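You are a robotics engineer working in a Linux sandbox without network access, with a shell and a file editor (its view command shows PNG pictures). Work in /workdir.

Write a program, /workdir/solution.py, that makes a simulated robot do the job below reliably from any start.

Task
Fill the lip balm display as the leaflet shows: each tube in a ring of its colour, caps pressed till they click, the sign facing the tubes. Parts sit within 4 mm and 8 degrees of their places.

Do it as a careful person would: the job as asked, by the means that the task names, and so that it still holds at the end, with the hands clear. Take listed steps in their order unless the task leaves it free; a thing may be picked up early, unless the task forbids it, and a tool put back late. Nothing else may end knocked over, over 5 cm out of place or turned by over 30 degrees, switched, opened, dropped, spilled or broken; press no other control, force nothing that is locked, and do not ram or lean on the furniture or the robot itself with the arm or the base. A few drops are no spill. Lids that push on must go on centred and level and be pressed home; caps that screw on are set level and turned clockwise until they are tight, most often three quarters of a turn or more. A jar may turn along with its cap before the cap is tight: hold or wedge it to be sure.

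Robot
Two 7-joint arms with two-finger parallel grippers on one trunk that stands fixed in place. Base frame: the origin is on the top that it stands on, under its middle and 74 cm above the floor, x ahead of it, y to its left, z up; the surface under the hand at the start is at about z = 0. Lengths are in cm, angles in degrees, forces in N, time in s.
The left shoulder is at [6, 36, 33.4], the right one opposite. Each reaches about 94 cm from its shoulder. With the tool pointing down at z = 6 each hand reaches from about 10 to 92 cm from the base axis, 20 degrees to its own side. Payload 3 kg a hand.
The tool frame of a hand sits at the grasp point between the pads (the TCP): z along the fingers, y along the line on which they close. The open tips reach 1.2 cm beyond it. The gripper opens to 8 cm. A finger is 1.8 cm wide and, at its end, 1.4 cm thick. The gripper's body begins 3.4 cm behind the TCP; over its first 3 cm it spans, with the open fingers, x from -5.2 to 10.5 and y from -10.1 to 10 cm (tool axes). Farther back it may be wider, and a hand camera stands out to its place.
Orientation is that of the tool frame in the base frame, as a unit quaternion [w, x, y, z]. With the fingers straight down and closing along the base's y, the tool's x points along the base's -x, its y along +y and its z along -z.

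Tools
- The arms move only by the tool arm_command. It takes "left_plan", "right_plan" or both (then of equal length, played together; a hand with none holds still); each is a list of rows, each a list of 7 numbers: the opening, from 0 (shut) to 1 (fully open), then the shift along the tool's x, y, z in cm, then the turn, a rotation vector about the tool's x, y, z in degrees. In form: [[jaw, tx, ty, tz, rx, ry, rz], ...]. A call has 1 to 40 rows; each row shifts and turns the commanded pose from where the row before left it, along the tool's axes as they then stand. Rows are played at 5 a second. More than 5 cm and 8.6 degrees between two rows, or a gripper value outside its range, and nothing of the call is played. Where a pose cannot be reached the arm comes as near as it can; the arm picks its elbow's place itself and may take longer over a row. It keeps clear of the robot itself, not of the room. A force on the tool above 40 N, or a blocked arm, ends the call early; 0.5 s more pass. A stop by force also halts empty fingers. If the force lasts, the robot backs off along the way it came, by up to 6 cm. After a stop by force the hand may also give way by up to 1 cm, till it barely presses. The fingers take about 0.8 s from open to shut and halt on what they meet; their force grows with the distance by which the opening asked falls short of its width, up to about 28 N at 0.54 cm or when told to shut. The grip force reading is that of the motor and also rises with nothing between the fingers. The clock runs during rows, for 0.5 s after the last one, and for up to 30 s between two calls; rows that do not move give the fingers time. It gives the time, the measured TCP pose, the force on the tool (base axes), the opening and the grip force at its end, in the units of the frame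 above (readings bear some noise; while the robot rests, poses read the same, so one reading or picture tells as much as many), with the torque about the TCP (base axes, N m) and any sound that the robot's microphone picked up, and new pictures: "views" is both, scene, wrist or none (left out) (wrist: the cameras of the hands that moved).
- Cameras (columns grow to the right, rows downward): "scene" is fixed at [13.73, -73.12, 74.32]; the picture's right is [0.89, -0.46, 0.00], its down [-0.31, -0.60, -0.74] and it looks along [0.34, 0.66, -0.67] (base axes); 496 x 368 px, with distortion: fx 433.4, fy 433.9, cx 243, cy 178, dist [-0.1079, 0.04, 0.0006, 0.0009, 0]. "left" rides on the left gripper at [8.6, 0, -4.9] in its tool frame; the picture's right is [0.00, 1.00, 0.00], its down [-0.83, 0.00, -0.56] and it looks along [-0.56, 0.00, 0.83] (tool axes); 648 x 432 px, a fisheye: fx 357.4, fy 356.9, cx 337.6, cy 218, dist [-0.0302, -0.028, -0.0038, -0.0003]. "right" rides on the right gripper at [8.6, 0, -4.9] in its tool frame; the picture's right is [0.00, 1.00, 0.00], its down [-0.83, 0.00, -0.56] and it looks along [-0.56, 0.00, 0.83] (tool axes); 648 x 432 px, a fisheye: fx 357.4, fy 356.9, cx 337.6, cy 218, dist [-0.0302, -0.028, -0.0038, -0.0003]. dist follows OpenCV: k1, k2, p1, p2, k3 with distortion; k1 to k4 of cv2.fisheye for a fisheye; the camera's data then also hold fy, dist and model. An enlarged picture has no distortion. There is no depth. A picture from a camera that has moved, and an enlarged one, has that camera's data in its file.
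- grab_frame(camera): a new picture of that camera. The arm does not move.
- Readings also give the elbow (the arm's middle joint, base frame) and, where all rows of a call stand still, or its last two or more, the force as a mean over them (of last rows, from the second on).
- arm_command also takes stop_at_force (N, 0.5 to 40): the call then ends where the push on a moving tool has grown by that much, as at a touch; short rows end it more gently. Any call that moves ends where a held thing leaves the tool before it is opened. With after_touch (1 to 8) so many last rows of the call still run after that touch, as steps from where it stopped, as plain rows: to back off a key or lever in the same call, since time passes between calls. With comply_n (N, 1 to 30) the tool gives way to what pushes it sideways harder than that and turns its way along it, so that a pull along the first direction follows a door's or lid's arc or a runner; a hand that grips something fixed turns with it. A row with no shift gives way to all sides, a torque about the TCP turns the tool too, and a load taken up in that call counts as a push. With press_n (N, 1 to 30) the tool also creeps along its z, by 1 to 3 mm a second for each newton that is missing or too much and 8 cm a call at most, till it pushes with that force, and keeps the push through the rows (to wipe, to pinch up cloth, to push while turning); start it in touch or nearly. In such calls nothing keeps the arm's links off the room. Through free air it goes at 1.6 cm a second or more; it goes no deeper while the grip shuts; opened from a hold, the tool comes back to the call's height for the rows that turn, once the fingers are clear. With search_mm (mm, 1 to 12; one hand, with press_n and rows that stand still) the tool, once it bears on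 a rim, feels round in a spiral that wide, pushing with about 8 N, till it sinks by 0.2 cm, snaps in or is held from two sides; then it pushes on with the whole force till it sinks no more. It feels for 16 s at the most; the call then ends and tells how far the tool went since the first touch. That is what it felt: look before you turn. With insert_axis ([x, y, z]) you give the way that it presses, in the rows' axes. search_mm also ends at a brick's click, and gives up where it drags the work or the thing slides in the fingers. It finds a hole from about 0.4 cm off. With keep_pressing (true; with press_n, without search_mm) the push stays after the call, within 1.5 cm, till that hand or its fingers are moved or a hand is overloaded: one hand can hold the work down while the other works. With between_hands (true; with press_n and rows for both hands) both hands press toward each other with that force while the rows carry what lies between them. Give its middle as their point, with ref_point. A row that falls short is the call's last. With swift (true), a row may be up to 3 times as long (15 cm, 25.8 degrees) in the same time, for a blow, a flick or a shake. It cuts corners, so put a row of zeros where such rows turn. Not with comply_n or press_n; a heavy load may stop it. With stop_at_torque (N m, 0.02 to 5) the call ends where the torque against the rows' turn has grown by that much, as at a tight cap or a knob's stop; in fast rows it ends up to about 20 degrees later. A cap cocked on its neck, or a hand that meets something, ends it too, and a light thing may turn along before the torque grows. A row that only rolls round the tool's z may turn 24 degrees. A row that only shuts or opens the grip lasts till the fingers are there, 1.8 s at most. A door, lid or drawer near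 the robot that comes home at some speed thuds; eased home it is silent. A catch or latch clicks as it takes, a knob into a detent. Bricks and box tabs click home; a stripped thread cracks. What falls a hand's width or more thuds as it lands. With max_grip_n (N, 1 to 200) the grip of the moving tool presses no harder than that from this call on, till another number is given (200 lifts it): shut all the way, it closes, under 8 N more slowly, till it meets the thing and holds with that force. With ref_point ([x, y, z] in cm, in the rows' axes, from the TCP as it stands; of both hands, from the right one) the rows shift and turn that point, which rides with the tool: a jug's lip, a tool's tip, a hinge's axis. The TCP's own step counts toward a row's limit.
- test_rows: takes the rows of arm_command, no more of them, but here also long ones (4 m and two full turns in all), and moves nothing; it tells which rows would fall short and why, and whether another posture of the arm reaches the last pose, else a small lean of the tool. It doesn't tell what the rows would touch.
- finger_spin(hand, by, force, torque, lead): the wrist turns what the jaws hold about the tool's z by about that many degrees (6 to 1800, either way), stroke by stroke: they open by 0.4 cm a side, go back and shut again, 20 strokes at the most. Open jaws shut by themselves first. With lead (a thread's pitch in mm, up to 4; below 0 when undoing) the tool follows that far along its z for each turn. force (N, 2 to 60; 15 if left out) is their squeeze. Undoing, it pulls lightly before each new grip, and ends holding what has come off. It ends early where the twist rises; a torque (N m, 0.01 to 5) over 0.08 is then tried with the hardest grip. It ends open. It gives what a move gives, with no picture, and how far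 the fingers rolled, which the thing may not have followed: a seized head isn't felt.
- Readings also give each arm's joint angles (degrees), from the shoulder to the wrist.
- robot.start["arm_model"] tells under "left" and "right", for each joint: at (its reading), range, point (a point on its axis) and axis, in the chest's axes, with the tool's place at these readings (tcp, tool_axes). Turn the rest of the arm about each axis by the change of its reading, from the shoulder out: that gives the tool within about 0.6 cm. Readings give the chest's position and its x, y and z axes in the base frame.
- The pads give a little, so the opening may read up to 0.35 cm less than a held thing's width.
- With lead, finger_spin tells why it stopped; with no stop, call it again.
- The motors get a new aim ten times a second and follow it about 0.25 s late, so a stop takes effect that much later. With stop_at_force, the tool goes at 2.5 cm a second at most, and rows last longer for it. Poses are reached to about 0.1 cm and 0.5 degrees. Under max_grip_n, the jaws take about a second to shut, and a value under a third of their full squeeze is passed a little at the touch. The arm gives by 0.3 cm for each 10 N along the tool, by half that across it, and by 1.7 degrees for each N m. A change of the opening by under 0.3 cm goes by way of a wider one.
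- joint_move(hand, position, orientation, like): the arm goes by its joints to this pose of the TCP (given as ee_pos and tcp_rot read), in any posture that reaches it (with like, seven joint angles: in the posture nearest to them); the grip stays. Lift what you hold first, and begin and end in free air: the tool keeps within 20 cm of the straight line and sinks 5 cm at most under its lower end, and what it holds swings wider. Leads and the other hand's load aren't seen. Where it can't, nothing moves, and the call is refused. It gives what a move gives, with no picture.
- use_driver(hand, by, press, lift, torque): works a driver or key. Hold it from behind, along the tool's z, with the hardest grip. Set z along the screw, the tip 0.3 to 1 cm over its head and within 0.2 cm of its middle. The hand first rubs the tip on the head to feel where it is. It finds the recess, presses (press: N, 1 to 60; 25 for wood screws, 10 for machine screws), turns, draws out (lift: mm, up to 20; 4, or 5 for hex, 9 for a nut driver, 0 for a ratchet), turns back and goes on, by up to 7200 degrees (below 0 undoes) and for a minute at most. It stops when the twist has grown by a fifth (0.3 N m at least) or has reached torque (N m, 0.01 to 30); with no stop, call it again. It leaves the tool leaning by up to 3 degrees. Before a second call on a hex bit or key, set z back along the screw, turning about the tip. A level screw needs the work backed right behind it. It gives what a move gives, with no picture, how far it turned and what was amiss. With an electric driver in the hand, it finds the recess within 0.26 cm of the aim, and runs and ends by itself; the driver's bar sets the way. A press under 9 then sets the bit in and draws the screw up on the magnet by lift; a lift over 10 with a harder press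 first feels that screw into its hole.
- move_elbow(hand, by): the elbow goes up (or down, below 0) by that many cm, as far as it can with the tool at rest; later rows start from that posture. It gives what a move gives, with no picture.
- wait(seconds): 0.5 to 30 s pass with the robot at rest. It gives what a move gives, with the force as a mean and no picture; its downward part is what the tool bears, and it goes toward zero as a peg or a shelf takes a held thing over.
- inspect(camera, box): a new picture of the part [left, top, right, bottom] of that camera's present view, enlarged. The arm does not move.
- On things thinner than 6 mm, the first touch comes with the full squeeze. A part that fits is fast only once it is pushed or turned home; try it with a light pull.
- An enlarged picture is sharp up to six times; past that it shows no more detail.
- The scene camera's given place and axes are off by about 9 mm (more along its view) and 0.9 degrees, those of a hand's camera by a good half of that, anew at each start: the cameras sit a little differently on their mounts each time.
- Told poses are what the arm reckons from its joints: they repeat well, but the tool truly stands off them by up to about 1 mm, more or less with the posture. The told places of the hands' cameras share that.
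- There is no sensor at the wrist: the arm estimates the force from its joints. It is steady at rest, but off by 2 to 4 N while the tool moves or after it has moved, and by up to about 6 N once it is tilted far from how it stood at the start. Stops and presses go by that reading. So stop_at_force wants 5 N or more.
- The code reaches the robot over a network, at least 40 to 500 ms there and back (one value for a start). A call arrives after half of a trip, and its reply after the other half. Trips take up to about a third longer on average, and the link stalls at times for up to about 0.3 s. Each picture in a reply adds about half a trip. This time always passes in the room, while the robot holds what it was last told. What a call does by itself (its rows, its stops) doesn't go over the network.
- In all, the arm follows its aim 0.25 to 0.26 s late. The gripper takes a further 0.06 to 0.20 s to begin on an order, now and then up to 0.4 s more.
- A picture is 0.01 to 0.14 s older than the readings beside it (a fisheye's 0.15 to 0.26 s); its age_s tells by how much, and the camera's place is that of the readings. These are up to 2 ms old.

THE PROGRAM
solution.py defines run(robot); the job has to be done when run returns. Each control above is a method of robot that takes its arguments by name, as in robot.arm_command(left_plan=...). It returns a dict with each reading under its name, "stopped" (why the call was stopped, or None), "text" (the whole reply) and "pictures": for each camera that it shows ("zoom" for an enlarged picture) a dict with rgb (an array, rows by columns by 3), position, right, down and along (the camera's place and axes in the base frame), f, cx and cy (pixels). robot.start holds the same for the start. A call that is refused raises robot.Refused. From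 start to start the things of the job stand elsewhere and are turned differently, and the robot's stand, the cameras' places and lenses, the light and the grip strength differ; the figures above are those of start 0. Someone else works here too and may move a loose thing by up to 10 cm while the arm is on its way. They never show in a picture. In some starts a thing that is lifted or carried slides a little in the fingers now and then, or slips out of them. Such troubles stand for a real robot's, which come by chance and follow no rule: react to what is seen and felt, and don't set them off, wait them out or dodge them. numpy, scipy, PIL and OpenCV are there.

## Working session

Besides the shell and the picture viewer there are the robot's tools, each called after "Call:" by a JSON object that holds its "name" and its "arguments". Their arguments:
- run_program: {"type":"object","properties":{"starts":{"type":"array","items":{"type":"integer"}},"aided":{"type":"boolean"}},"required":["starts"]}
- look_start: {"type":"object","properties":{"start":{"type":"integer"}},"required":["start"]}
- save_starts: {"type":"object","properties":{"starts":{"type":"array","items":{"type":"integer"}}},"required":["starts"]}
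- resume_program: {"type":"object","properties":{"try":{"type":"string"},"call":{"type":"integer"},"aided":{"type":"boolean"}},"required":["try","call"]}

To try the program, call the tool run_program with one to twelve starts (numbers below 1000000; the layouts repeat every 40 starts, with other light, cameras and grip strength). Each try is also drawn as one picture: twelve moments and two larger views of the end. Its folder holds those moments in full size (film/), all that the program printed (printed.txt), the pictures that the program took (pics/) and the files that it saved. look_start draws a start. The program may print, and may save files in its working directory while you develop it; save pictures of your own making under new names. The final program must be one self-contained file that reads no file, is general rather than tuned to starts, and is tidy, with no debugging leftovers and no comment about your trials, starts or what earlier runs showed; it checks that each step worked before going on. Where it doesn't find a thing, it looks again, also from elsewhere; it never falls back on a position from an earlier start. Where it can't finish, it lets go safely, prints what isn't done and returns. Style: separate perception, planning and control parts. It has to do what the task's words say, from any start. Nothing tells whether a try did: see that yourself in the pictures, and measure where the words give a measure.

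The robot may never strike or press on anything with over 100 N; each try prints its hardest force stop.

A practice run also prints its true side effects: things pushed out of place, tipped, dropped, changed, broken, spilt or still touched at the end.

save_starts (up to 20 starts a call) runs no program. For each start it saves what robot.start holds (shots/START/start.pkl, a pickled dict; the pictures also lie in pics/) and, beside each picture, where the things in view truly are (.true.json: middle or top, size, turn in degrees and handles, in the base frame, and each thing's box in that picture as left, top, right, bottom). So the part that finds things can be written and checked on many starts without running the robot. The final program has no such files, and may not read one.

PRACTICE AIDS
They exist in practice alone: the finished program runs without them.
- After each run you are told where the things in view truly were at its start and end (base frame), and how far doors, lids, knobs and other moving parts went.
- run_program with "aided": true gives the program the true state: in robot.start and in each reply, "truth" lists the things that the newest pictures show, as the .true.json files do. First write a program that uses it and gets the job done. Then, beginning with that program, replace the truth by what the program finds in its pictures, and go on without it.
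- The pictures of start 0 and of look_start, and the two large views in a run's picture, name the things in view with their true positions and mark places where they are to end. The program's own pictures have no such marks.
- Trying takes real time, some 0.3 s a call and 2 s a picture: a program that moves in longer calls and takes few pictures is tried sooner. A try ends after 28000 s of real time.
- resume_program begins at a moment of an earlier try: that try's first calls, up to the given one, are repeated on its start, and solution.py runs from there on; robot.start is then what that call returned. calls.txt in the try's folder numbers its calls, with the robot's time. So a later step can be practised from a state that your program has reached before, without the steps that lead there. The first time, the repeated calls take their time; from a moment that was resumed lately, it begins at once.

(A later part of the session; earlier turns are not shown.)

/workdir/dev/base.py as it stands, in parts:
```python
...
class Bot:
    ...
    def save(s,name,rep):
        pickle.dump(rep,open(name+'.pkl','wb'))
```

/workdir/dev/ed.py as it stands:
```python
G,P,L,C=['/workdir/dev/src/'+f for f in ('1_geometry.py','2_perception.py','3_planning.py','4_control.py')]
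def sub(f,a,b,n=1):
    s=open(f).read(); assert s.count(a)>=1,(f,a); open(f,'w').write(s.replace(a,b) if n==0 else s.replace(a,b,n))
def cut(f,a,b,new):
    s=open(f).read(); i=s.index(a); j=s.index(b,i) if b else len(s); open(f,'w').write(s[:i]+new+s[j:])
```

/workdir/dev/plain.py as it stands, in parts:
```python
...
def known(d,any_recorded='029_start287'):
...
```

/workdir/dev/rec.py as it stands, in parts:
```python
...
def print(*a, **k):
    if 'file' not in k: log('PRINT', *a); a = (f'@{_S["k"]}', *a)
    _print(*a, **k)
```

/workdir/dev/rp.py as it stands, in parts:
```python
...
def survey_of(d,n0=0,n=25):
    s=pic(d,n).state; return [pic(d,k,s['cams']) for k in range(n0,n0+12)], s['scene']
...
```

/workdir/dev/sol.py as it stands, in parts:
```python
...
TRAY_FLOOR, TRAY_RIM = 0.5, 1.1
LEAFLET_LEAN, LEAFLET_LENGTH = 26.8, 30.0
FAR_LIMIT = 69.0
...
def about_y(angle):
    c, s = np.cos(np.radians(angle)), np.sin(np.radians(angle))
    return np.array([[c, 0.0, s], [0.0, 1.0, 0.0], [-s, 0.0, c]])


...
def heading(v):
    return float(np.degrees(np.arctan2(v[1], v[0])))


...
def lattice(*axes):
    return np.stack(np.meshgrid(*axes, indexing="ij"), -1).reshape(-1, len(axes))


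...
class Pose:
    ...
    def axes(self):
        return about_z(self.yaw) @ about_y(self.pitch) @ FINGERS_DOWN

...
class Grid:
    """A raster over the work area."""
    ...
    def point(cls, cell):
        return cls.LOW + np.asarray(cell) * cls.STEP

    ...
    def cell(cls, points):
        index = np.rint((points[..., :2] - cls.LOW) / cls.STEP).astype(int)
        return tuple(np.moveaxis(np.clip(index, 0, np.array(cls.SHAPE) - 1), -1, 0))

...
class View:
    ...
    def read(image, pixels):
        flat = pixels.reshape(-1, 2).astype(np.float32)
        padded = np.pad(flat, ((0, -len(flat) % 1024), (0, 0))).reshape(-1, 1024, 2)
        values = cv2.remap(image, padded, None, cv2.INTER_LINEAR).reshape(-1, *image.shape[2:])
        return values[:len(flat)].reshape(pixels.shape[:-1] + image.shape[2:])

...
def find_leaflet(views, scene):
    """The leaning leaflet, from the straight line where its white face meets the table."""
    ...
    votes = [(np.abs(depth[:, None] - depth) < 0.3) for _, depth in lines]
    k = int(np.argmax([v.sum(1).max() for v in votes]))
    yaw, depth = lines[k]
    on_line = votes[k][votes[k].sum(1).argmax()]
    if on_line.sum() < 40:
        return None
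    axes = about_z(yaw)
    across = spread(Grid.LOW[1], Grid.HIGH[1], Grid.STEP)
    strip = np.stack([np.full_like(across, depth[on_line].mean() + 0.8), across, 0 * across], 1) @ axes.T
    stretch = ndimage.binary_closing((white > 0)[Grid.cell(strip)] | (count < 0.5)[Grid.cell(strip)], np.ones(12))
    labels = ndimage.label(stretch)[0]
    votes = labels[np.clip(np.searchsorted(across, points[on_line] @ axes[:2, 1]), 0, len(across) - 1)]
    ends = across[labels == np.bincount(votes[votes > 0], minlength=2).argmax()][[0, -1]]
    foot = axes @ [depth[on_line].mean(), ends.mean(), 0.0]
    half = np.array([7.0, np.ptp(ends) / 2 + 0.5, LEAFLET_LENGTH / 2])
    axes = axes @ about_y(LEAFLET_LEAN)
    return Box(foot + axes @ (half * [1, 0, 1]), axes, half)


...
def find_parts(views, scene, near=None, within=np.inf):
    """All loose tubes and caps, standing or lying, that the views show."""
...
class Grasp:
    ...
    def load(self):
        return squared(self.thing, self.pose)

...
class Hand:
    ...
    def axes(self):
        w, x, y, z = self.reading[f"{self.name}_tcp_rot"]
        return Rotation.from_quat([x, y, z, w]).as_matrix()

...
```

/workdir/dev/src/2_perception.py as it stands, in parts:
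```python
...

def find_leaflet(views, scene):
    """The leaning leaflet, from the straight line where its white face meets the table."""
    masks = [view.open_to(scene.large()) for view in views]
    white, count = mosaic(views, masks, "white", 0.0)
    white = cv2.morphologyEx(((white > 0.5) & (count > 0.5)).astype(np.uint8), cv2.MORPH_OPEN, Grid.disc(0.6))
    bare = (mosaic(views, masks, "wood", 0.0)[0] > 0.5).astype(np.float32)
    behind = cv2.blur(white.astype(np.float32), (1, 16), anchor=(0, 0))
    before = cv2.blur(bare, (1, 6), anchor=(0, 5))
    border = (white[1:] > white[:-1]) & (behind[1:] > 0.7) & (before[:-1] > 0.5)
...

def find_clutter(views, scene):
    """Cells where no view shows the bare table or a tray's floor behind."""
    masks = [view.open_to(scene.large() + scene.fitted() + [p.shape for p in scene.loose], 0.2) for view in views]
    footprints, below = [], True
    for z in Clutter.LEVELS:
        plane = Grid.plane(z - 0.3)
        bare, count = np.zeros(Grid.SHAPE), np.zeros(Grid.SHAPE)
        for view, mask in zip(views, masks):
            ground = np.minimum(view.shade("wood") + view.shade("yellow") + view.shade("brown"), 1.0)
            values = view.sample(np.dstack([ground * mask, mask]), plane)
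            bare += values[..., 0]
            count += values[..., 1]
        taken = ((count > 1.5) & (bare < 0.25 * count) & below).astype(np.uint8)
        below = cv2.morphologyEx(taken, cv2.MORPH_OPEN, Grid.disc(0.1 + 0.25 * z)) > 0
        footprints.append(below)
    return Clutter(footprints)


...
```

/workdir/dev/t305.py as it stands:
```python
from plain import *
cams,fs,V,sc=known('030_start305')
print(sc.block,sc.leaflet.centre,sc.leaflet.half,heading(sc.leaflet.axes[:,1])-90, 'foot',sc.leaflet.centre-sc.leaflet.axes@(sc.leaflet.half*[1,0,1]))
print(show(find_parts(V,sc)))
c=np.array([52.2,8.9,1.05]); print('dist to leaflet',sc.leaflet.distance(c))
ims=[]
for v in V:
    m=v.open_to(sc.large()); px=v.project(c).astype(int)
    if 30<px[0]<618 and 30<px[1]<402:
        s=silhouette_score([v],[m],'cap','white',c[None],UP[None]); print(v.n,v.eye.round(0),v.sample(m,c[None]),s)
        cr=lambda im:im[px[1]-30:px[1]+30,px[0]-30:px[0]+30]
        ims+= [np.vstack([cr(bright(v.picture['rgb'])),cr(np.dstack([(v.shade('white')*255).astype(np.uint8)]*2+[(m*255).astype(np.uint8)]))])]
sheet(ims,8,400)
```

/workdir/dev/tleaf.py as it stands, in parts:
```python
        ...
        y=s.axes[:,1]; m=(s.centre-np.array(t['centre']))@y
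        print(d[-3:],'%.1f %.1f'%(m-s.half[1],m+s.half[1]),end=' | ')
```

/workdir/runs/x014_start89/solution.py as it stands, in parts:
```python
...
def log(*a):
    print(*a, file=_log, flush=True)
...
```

```bash
cd /workdir/dev; export OMP_NUM_THREADS=1; cat > leaftruth.py <<'E'
import glob,json,pickle
T={}; sizes=set()
def note(n,things):
    for t in things or []:
        if 'leaflet' in t.get('name',''):
            T.setdefault(n%40,t); sizes.add(tuple(t['size']))
for f in glob.glob('/workdir/shots/*/pics/*.true.json')+glob.glob('/workdir/shots/*/*.true.json'):
    j=json.load(open(f)); note(int(f.split('/')[3]), j if isinstance(j,list) else j.get('things',j.get('truth',[])))
print(len(T))
for d in sorted(glob.glob('/workdir/runs/0[12]*_start*'),reverse=True):
    n=int(d.split('start')[1])
    if n%40 in T: continue
    for f in sorted(glob.glob(d+'/p*.pkl'))[:60]:
        note(n,pickle.load(open(f,'rb')).get('truth'))
        if n%40 in T: break
print(len(T),sizes); pickle.dump(T,open('leaftruth.pkl','wb'))
E
timeout 200 python leaftruth.py
python - <<'E'
from ed import *
sub(G,"LEAFLET_LEAN, LEAFLET_LENGTH = 26.8, 30.0","LEAFLET_LEAN, LEAFLET_WIDTH, LEAFLET_LENGTH = 26.8, 42.0, 30.0")
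s=open(P).read()
a=s.index("    strip = np.stack([np.full_like(across, depth[on_line]"); b=s.index("    axes = axes @ about_y(LEAFLET_LEAN)")
s=s[:a]+'''    strip = Grid.cell(lattice([depth[on_line].mean() + 0.8], across, [0.0]) @ axes.T)
    stretch = np.pad(np.ones(int(LEAFLET_WIDTH / Grid.STEP) + 1), 4, constant_values=-1.0)
    fits = np.convolve(white[strip] - bare[strip], stretch, "same")
    foot = axes @ [depth[on_line].mean(), across[fits > fits.max() - 0.5].mean(), 0.0]
    half = np.array([7.0, LEAFLET_WIDTH / 2 + 0.5, LEAFLET_LENGTH / 2])
'''+s[b:]
open(P,'w').write(s)
E
cat > tleaf2.py <<'E'
from plain import *
T=pickle.load(open('leaftruth.pkl','rb')); k0=int(sys.argv[1])
def errs(s,t):
    if s is None: return None
    m=(s.centre-np.array(t['centre']))@s.axes[:,1]; return (21-(s.half[1]-m)*1), 0, m
rows=[]
for path in sorted(glob.glob('/workdir/runs/02[1-9]_start*/p025.pkl'))[k0::2]:
    d=path.split('/')[3]; n=int(d.split('start')[1])%40
    if n not in T: continue
    V,sc=survey_of(d); old=sc.leaflet; sc.leaflet=None
    if not all(v.fisheye for v in V): continue
    new=find_leaflet(V,sc); out=[]
    for s in (old,new):
        m=(s.centre-np.array(T[n]['centre']))@s.axes[:,1] if s else np.nan
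        out+=[s.half[1]-m-21,s.half[1]+m-21] if s else [np.nan]*2
    rows.append(out)
    if not (0<min(out[2:]) and max(out[2:])<1.0): print(d,np.round(out,1))
r=np.array(rows); print(len(r),'old',np.nanmin(r[:,:2]).round(1),np.nanmax(r[:,:2]).round(1),'new',np.nanmin(r[:,2:]).round(1),np.nanmax(r[:,2:]).round(1),'none',np.isnan(r).sum(0))
E
python t305.py | head -3; (timeout 280 python tleaf2.py 0 > a.txt 2>&1 &) ; sleep 3; timeout 280 python tleaf2.py 1 > b.txt 2>&1; sleep 5; cat a.txt b.txt
```

```text
5
18 {(42.0, 19.3, 26.5)}
Block(origin=array([33.28,  2.13,  0.03]), yaw=np.float64(-9.247228077418207)) [ 64.38 -15.5   10.23] [ 7.  21.5 15. ] -1.0 foot [ 51.37 -15.27   0.  ]
w(52.2,9.0)0.89 wL(23.0,20.5)0.80 w(28.7,-12.8)0.76 o(27.4,-17.1)0.77 o(41.5,-13.2)0.73 o(39.9,-35.0)0.75 w(32.5,36.0)0.75 w(56.8,11.3)0.86 w(40.6,13.9)0.79 p(36.1,-14.9)0.66 w(20.9,28.9)0.58 p(20.3,-25.6)0.60 g(23.3,-30.5)0.50 g(41.5,-24.3)0.48 gL(35.2,-49.9)0.33 gL(28.0,-48.7)0.27 wL(39.5,47.1)0.22 gL(42.1,-53.1)0.23
dist to leaflet 2.68705904200136
021_start223 [ 1.4  0.3  1.  -0. ]
14 old -0.1 1.4 new -0.0 1.0 none [0 0 0 0]
8 old 0.2 1.3 new 0.1 0.9 none [0 0 0 0]
```

```bash
cd /workdir/dev; export OMP_NUM_THREADS=1; cat > tleaf3.py <<'E'
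from plain import *
import importlib.util
src=open('bak/src_030/2_perception.py').read(); a=src.index('def find_leaflet'); b=src.index('def find_clutter')
ns=dict(vars(sol)); exec(src[a:b],ns)
for d in sorted(glob.glob('/workdir/runs/02[78]_start*')+glob.glob('/workdir/runs/030_start*'))[int(sys.argv[1])::2]:
    d=d.split('/')[3]
    if d.endswith('287'): continue
    cams,fs,V,sc=known(d); new=sc.leaflet; sc.leaflet=None; old=ns['find_leaflet'](V,sc)
    m=(old.centre-new.centre)@new.axes[:,1]
    print(d[-3:],'%.1f %.1f'%(old.half[1]-m-21.5,old.half[1]+m-21.5),end=' | ',flush=True)
E
python - <<'E'
from PIL import Image, ImageDraw
import glob
d='/workdir/runs/030_start305/pics/'
fs=sorted((f for f in glob.glob(d+'*.png') if '000_' not in f),key=lambda f:int(f.split('/')[-1].split('_')[0]))
sel=[f for f in fs if int(f.split('/')[-1].split('_')[0]) in (411,414,419,427,430,521,524,628,634,941,956,795)]
S=Image.new('RGB',(1500,600))
for k,f in enumerate(sel[:10]):
    im=Image.open(f).convert('RGB').resize((300,300)).point(lambda v:min(255,int(v*1.5))); ImageDraw.Draw(im).text((3,3),f.split('/')[-1],fill='yellow'); S.paste(im,(300*(k%5),300*(k//5)))
S.save('v2.png')
E
sed -n 425,440p ../runs/030_start305/calls.txt | tr '\n' ';'; echo; sed -n 520,532p ../runs/030_start305/calls.txt | tr '\n' ';'; echo
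python -c "import build; build.lib()"; (timeout 400 python tleaf3.py 0 > a.txt 2>&1 &) ; sleep 3; timeout 400 python tleaf3.py 1 > b.txt 2>&1; sleep 8; cat a.txt; echo; cat b.txt
```

```text
425 720.9 s inspect;426 721.1 s test_rows;427 724.4 s arm_command;428 724.5 s inspect;429 737.6 s arm_command;430 739.7 s joint_move;431 739.9 s test_rows;432 748.2 s arm_command;433 748.4 s inspect;434 748.6 s test_rows;435 754.3 s arm_command;436 754.5 s inspect;437 754.7 s test_rows;438 758.0 s arm_command;439 758.1 s inspect;440 758.3 s test_rows;
520 932.0 s arm_command;521 932.1 s grab_frame;522 933.8 s arm_command;523 935.8 s joint_move;524 935.9 s test_rows;525 941.6 s arm_command;526 941.7 s grab_frame;527 941.9 s test_rows;528 945.6 s arm_command;529 945.7 s grab_frame;530 947.1 s test_rows;531 951.8 s arm_command;532 952.0 s inspect;
280 0.4 0.4 | 282 0.2 0.2 | 284 -0.4 -0.6 | 286 0.2 0.2 | 288 0.2 0.2 | 290 -0.1 -0.1 | 292 0.5 0.5 | 294 -0.1 -0.1 | 296 -0.5 0.0 | 298 -0.2 0.0 | 300 0.0 0.0 | 302 0.1 0.1 | 304 0.1 0.1 | 306 0.2 0.2 | 308 -0.1 -0.4 | 
281 0.2 0.2 | 283 0.2 0.2 | 285 0.0 -0.2 | 289 0.0 0.0 | 291 0.0 0.0 | 293 0.2 0.2 | 295 0.0 0.0 | 297 0.1 0.1 | 299 0.2 0.2 | 301 0.0 0.0 | 303 0.5 0.5 | 305 -0.1 3.9 | 307 -0.2 -0.2 | 309 0.1 0.4 | 
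```

View /workdir/dev/v2.png

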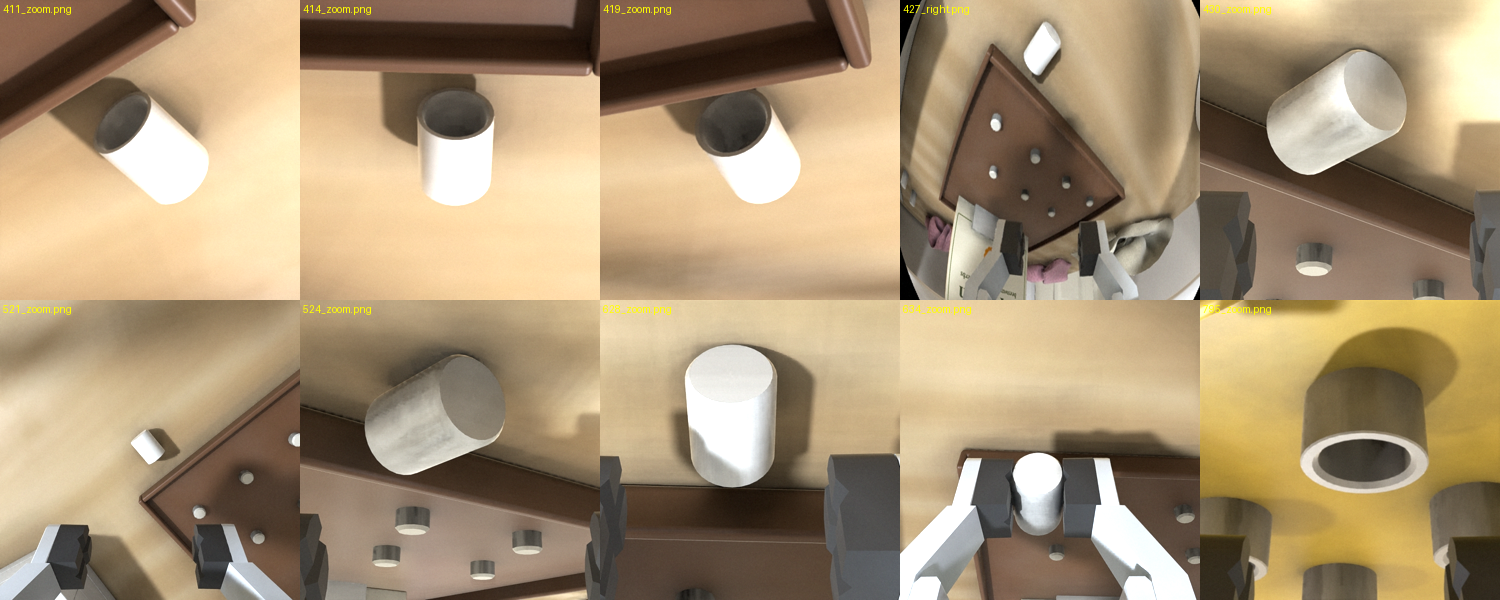

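```bash
cd /workdir/dev; export OMP_NUM_THREADS=1; python - <<'E'
import glob,re
for f in sorted(glob.glob('/workdir/runs/0[12]*/log.txt')):
    L=[l for l in open(f)]
    for k,l in enumerate(L):
        m=re.match(r'pick @(\d+) (\w+) (\w+ \w+) \[(.*?)\] pose \[(.*?)\] (\S+) (\S+) gap (\S+) cost (\S+)',l)
        if m and 'sign' not in l and float(m.group(8))>3.3:
            nxt=next((x for x in L[k+1:] if re.match(r'(put_down|fit|PRINT|attempt)',x)),'')
            seg=[]
            for x in L[k+1:]:
                if re.match(r'(put_down|fit|PRINT|attempt)',x): break
                g=re.search(r' g (\S+) q',x)
                if g: seg.append(g.group(1))
            print(f.split('/')[3],m.group(3),'pitch',m.group(7),'gap',m.group(8),'cost',m.group(9),seg[-3:],nxt.strip()[:50])
E
sed -n '/def styles/,/def grasps/p' src/3_planning.py
```

```text
014_start105 white cap pitch 0.0 gap 3.7 cost 6.1 ['3.67', '1.55', '1.55'] put_down @415
014_start82 white cap pitch 35.0 gap 3.7 cost 1.7 ['3.76', '1.56', '1.56'] put_down @763
014_start84 white cap pitch 50.0 gap 4.1 cost 9.2 ['4.07', '4.07', '4.07'] PRINT the left arm fell short
014_start84 white cap pitch 50.0 gap 3.7 cost 8.4 ['3.72', '2.05', '2.05'] put_down @577
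015_start124 white cap pitch 50.0 gap 4.1 cost 8.5 ['4.1', '4.1', '4.1'] PRINT the left arm fell short
015_start124 white cap pitch 50.0 gap 4.1 cost 9.6 ['4.02', '2.08', '2.08'] put_down @389
018_start170 white cap pitch 55.0 gap 7.2 cost 13.3 ['7.18', '7.18', '7.18'] PRINT the left arm fell short
018_start170 white cap pitch 55.0 gap 7.2 cost 14.4 ['7.22', '7.22', '7.22'] PRINT the right arm fell short
018_start177 white cap pitch 50.0 gap 8.0 cost 14.3 ['7.98', '7.98', '7.98'] PRINT the right arm fell short
018_start177 white cap pitch 50.0 gap 8.0 cost 15.7 ['8.02'] PRINT the left arm was stopped in row 15 (left han
018_start198 white cap pitch -35.0 gap 5.2 cost 9.6 ['5.28', '5.28', '5.28'] PRINT the cap's top was in doubt
020_start204 white cap pitch 50.0 gap 4.1 cost 9.5 ['4.06', '2.26', '2.26'] put_down @441
023_start242 white cap pitch 50.0 gap 4.1 cost 3.6 ['4.06', '1.57', '1.57'] put_down @499
023_start245 white cap pitch 35.0 gap 3.7 cost 3.0 ['3.77', '1.56', '1.55'] put_down @416
024_start259 purple tube pitch 45.0 gap 6.0 cost 3.8 ['6.01', '1.5', '1.5'] put_down @172
024_start259 orange tube pitch 45.0 gap 3.9 cost 5.6 ['3.92', '1.51', '1.51'] put_down @643
025_start244 white cap pitch -33.0 gap 3.8 cost 7.4 ['3.77', '2.04', '2.04'] put_down @437
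025_start250 white cap pitch 15.0 gap 4.0 cost 5.8 ['3.95', '3.95', '3.95'] PRINT the white cap is no longer as it was seen
025_start250 white cap pitch 0.0 gap 3.7 cost 3.7 ['3.67', '1.55', '1.55'] put_down @596
025_start250 white cap pitch 0.0 gap 4.1 cost 4.2 ['4.08', '1.55', '1.55'] put_down @746
025_start258 purple tube pitch 15.0 gap 7.6 cost 1.8 ['7.6', '5.93', '5.93'] put_down @172
026_start261 white cap pitch -25.0 gap 4.1 cost 5.1 ['4.1', '1.56', '1.56'] put_down @377
026_start268 white cap pitch 0.0 gap 4.1 cost 3.9 ['4.07', '1.55', '1.55'] put_down @366
026_start271 purple tube pitch 15.0 gap 7.8 cost 4.4 ['7.82', '5.95', '5.95'] put_down @419
026_start273 purple tube pitch -25.0 gap 6.7 cost 5.7 ['6.69', '1.47', '1.47'] put_down @308
    def styles(thing):
        """Ways to hold a thing: the price of their awkwardness, and their poses."""
        def around(pad, yaw, pitch):
            pose = Pose(pad, yaw, pitch)
            return pose.shifted(-PAD_MIDDLE * pose.axes[:, 2])

        def reach_below(pitch):
            return 0.9 * (np.cos(np.radians(pitch)) + abs(np.sin(np.radians(pitch))))

        def pad_depth(pitch, ahead):
            """How far a pad reaches down at a point so far ahead of its middle."""
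            sine, cosine = abs(np.sin(np.radians(pitch))) + 1e-6, np.cos(np.radians(pitch))
            return min((0.9 - ahead * sine) / cosine, (0.9 + ahead * cosine) / sine)

        def all_round(pad, off, pitch):
            return [around(pad + off * direction(yaw), yaw, pitch) for yaw in np.arange(0.0, 360.0, 10.0)]

        if thing.kind == "sign":
            for depth, yaw, pitch in product((2.5, 1.6), (0.0, 180.0), (0.0, 10.0, -10.0, 20.0, -20.0)):
                pad = thing.centre + (SIGN_HALF[2] - depth) * thing.axis
                yield abs(pitch) / 10.0 + 2.5 - depth, lambda a=(pad, thing.yaw + yaw, pitch): [around(*a)]
        elif abs(thing.axis[2]) > 0.9:
            heights = (3.9, 4.35, 2.9) if thing.kind == "tube" else (1.4, 1.7, 2.0, 2.3, 2.6)
            pitches = (0.0, 10.0, 20.0, 30.0, 40.0, 50.0, 55.0, 58.0, 60.0, -10.0, -20.0, -30.0, -35.0, -40.0, -45.0)
            for pitch, (rank, height), back in product(pitches, enumerate(heights), (0.0, 0.35, -0.35, 0.7)):
                height = max(height, reach_below(pitch) + 0.3)
                touch = LENGTH[thing.kind] - height + pad_depth(pitch, back)
                if touch > 0.38 and not (back < 0.0 and abs(pitch) > 25.0 or back > 0.5 and abs(pitch) < 25.0):
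                    price = 0.6 * rank if thing.kind == "tube" else np.interp(touch, [0.4, 1.0, 1.6], [4.0, 0.6, 0.0])
                    price += 8.0 * min(abs(back), 0.45) + abs(pitch - (0.0 if thing.upright else 45.0)) / 15.0
                    pad = thing.centre + (height - LENGTH[thing.kind] / 2) * UP
                    yield price, lambda a=(pad, np.copysign(1.0, pitch) * back, pitch): all_round(*a)
        else:
            pitches = (0.0, 15.0, -15.0, 25.0, -25.0, -33.0, -37.0, 35.0, 45.0, 50.0)
            floor = lowest(thing.shape) + (0.2 if lowest(thing.shape) < TRAY_RIM else TIGHT + 0.12)
            for skew, side, pitch in product(SKEWS[thing.kind], (0.0, 180.0), pitches):
                yaw, endwise = heading(thing.axis) + side + skew, abs(skew) > 45.0
                righting = 0.0 if endwise else pitch if side == 0.0 else -pitch
                price = (min(abs(skew), abs(skew - 90.0)) / 15.0 + endwise
                         + (abs(righting - 47.0) / 15.0 if righting > 30.0 else abs(pitch) / 30.0))
                along = direction(yaw) if endwise else thing.axis
                for station, extra in STATIONS["ends" if endwise else thing.kind]:
                    pad = thing.centre + station * along
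                    pad = pad + max(0.0, floor + reach_below(pitch) - pad[2]) * UP
                    yield price + extra, lambda a=(pad, yaw, pitch): [around(*a)]

    def grasps(self, thing, poses, price, arms, leeway):
```

```bash
cd /workdir/dev; export OMP_NUM_THREADS=1; cat > t305b.py <<'E'
from plain import *
cams,fs,V,sc=known('030_start305')
f={int(x.split('/')[-1].split('_')[0]):x for x in fs}
cap=[p for p in find_parts(V,sc) if not p.upright][0]; print(heading(cap.axis))
for n in (430,524,628):
    p=json.load(open(f[n])); print(n,'yaw',round(heading(p['right'])-90),'along',p['along'])
E
python t305b.py; sed -n 1,60p tdrop.py
```

```text
4.761904761904762
430 yaw 44 along [0.5425, 0.5259, -0.6551]
524 yaw 40 along [0.6558, 0.5538, -0.513]
628 yaw 3 along [0.561, 0.0299, -0.8272]
from rp import *
import copy
SC=pickle.load(open('scenes.pkl','rb')); names=sorted(SC)
ARMS=arms_of(names[0])
import os
ON=os.environ.get('ON')
def case(seed,kind='tube'):
    rng=np.random.default_rng(seed); d=names[seed%len(names)]; sc=copy.deepcopy(SC[d])
    steps=[s for s in Job.STEPS if s[0]!='sign']; ks=[k for k,s in enumerate(steps) if s[0]==kind]; k=rng.choice(ks)
    for kd,ring in steps[:k]:
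        c=sc.like(sc.seat(kd,ring))
        if c: sc.loose.remove(c[0])
        sc.note_fitted(kd,ring,True)
    ring=steps[k][1]; seat=sc.seat(kind,ring); c=sc.like(seat)
    if not c: return None
    p=c[0]; sc.loose.remove(p)
    obs=sc.obstacles()
    for _ in range(500):
        at=p.centre+rng.uniform(0,1)*(seat.centre-p.centre)+rng.normal(0,6,3)
        at[2]=sc.floor(at[None])[0]+RADIUS[kind]
        q=Part(kind,p.colour,at,direction(rng.uniform(0,360)),1.0,True)
        if ON:
            at=sc.block.place([rng.uniform(-10,10),rng.uniform(-6.3,6.3),0]); ax=[q.axis,UP,-UP][rng.choice(3,p=[.6,.2,.2] if kind=='cap' else [.9,.1,0])]
            q=Part(kind,p.colour,sc.resting(kind,at[None],ax[None])[0]+.01*UP,ax,1.0,True)
            if abs(sc.floor(at[None])[0]-lowest(q.shape))>.1: continue
        sk=q.shape.skin(.4)
        if min(s.distance(sk).min() for s in obs)>0.0 and 13<at[0]<62 and min(norms(at[:2]-a.shoulder[:2]) for a in ARMS)>11: break
    sc.loose.append(q)
    return d,sc,q,seat,ring
def chain(seed,kind):
    c=case(seed,kind)
    if c is None: return None
    d,sc,q,seat,ring=c; pl=Planner(ARMS,sc); out=[]; t0=time.time(); q0=q
    for n in range(6):
        tr=pl.transfers([q],seat,ring,lambda t:False)
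        if not tr: out.append('FAIL'); break
        t=tr[0]; g=t.grasp
        if t.seats: out.append('seat'); break
        sc.loose.remove(q); q=g.load.moved(t.goal.axes,t.goal.at)
        if q.axis[2]>.9: q=replace(q,axis=UP,centre=np.r_[q.centre[:2],LENGTH[kind]/2])
        elif abs(q.axis[2])<.9: q=replace(q,axis=unit(q.axis*[1,1,0]),centre=np.r_[q.centre[:2],RADIUS[kind]])
        sc.loose.append(q); out.append(f'{g.arm.name[0]}{g.pose.pitch:.0f}g{g.gap:.1f}>{t.goal.pitch:.0f}{"U" if q.upright else "L"}')
    else: out.append('LOOP')
    room=min(s.distance(q0.shape.skin(.4)).min() for s in sc.obstacles(but=q))
    print(seed,d[-3:],ring,*((((q0.centre-sc.block.origin)@about_z(sc.block.yaw)).round(1),round(wrap(heading(q0.axis)-sc.block.yaw)),round(q0.axis[2])) if ON else (q0.centre[:2].round(0),round(heading(q0.axis)))),f'room{room:.1f}',' '.join(out),f'{time.time()-t0:.0f}s',flush=True)
    return out
if __name__=='__main__':
    from multiprocessing import Pool
    kind=sys.argv[1]; seeds=range(int(sys.argv[2]),int(sys.argv[3])) if len(sys.argv)==4 else map(int,sys.argv[3:])
    with Pool(2) as P: R=[r for r in P.starmap(chain,[(s,kind) for s in seeds],1) if r]
    print(Counter((r[-1],len(r)-1) for r in R))
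```

```bash
cd /workdir/dev; ls; grep -n "SKEWS" -n src/*.py; wc -l src/*.py ../solution.py
```

```text
a.py
a.txt
b.txt
ba.py
bak
base.py
build.py
cal_c.npy
cal_cz.npy
cam.py
chk.py
e1.py
e2.py
e3.py
e4.py
e5.py
e6.py
e7.py
e8.py
ed.py
ends0.pkl
last.py
lay0.png
lay1.png
leaf_cases.pkl
leaftruth.pkl
leaftruth.py
lg
m0.png
m1.png
meas.py
meas2.py
mkscenes.py
o.txt
o2.txt
plain.py
plan0.pkl
plan20.pkl
plan9.pkl
plot.py
pol0.pkl
rec.py
rp.py
scenes.pkl
sheet.py
sol.py
src
stat.py
t.py
t1.py
t2.py
t3.py
t305.py
t305b.py
t4.py
t5.py
t6.py
t7.py
t8.py
t89.py
tcal.py
tcal2.py
tcal3.py
tdiag.py
tdrop.py
tend2.py
tend3.py
tend4.py
tend5.py
tends.py
thol.py
tleaf.py
tleaf2.py
tleaf3.py
tlean.py
tload.py
tlook.py
tmp1.py
tparts.py
tplan.py
truth.py
tseat.py
tshow.py
tsign.py
tsign2.py
tstock.py
tstray.py
tsurvey.py
v.png
v2.png
x1.py
x2.py
x3.py
x4.py
x5.py
src/3_planning.py:15:SKEWS = {"tube": (0.0, 15.0, -15.0, 30.0, -30.0, 40.0, -40.0, 90.0, 75.0, 105.0),
src/3_planning.py:369:            for skew, side, pitch in product(SKEWS[thing.kind], (0.0, 180.0), pitches):
    17 src/0_head.py
   423 src/1_geometry.py
   712 src/2_perception.py
   613 src/3_planning.py
   741 src/4_control.py
  2508 ../solution.py
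  5014 total
```

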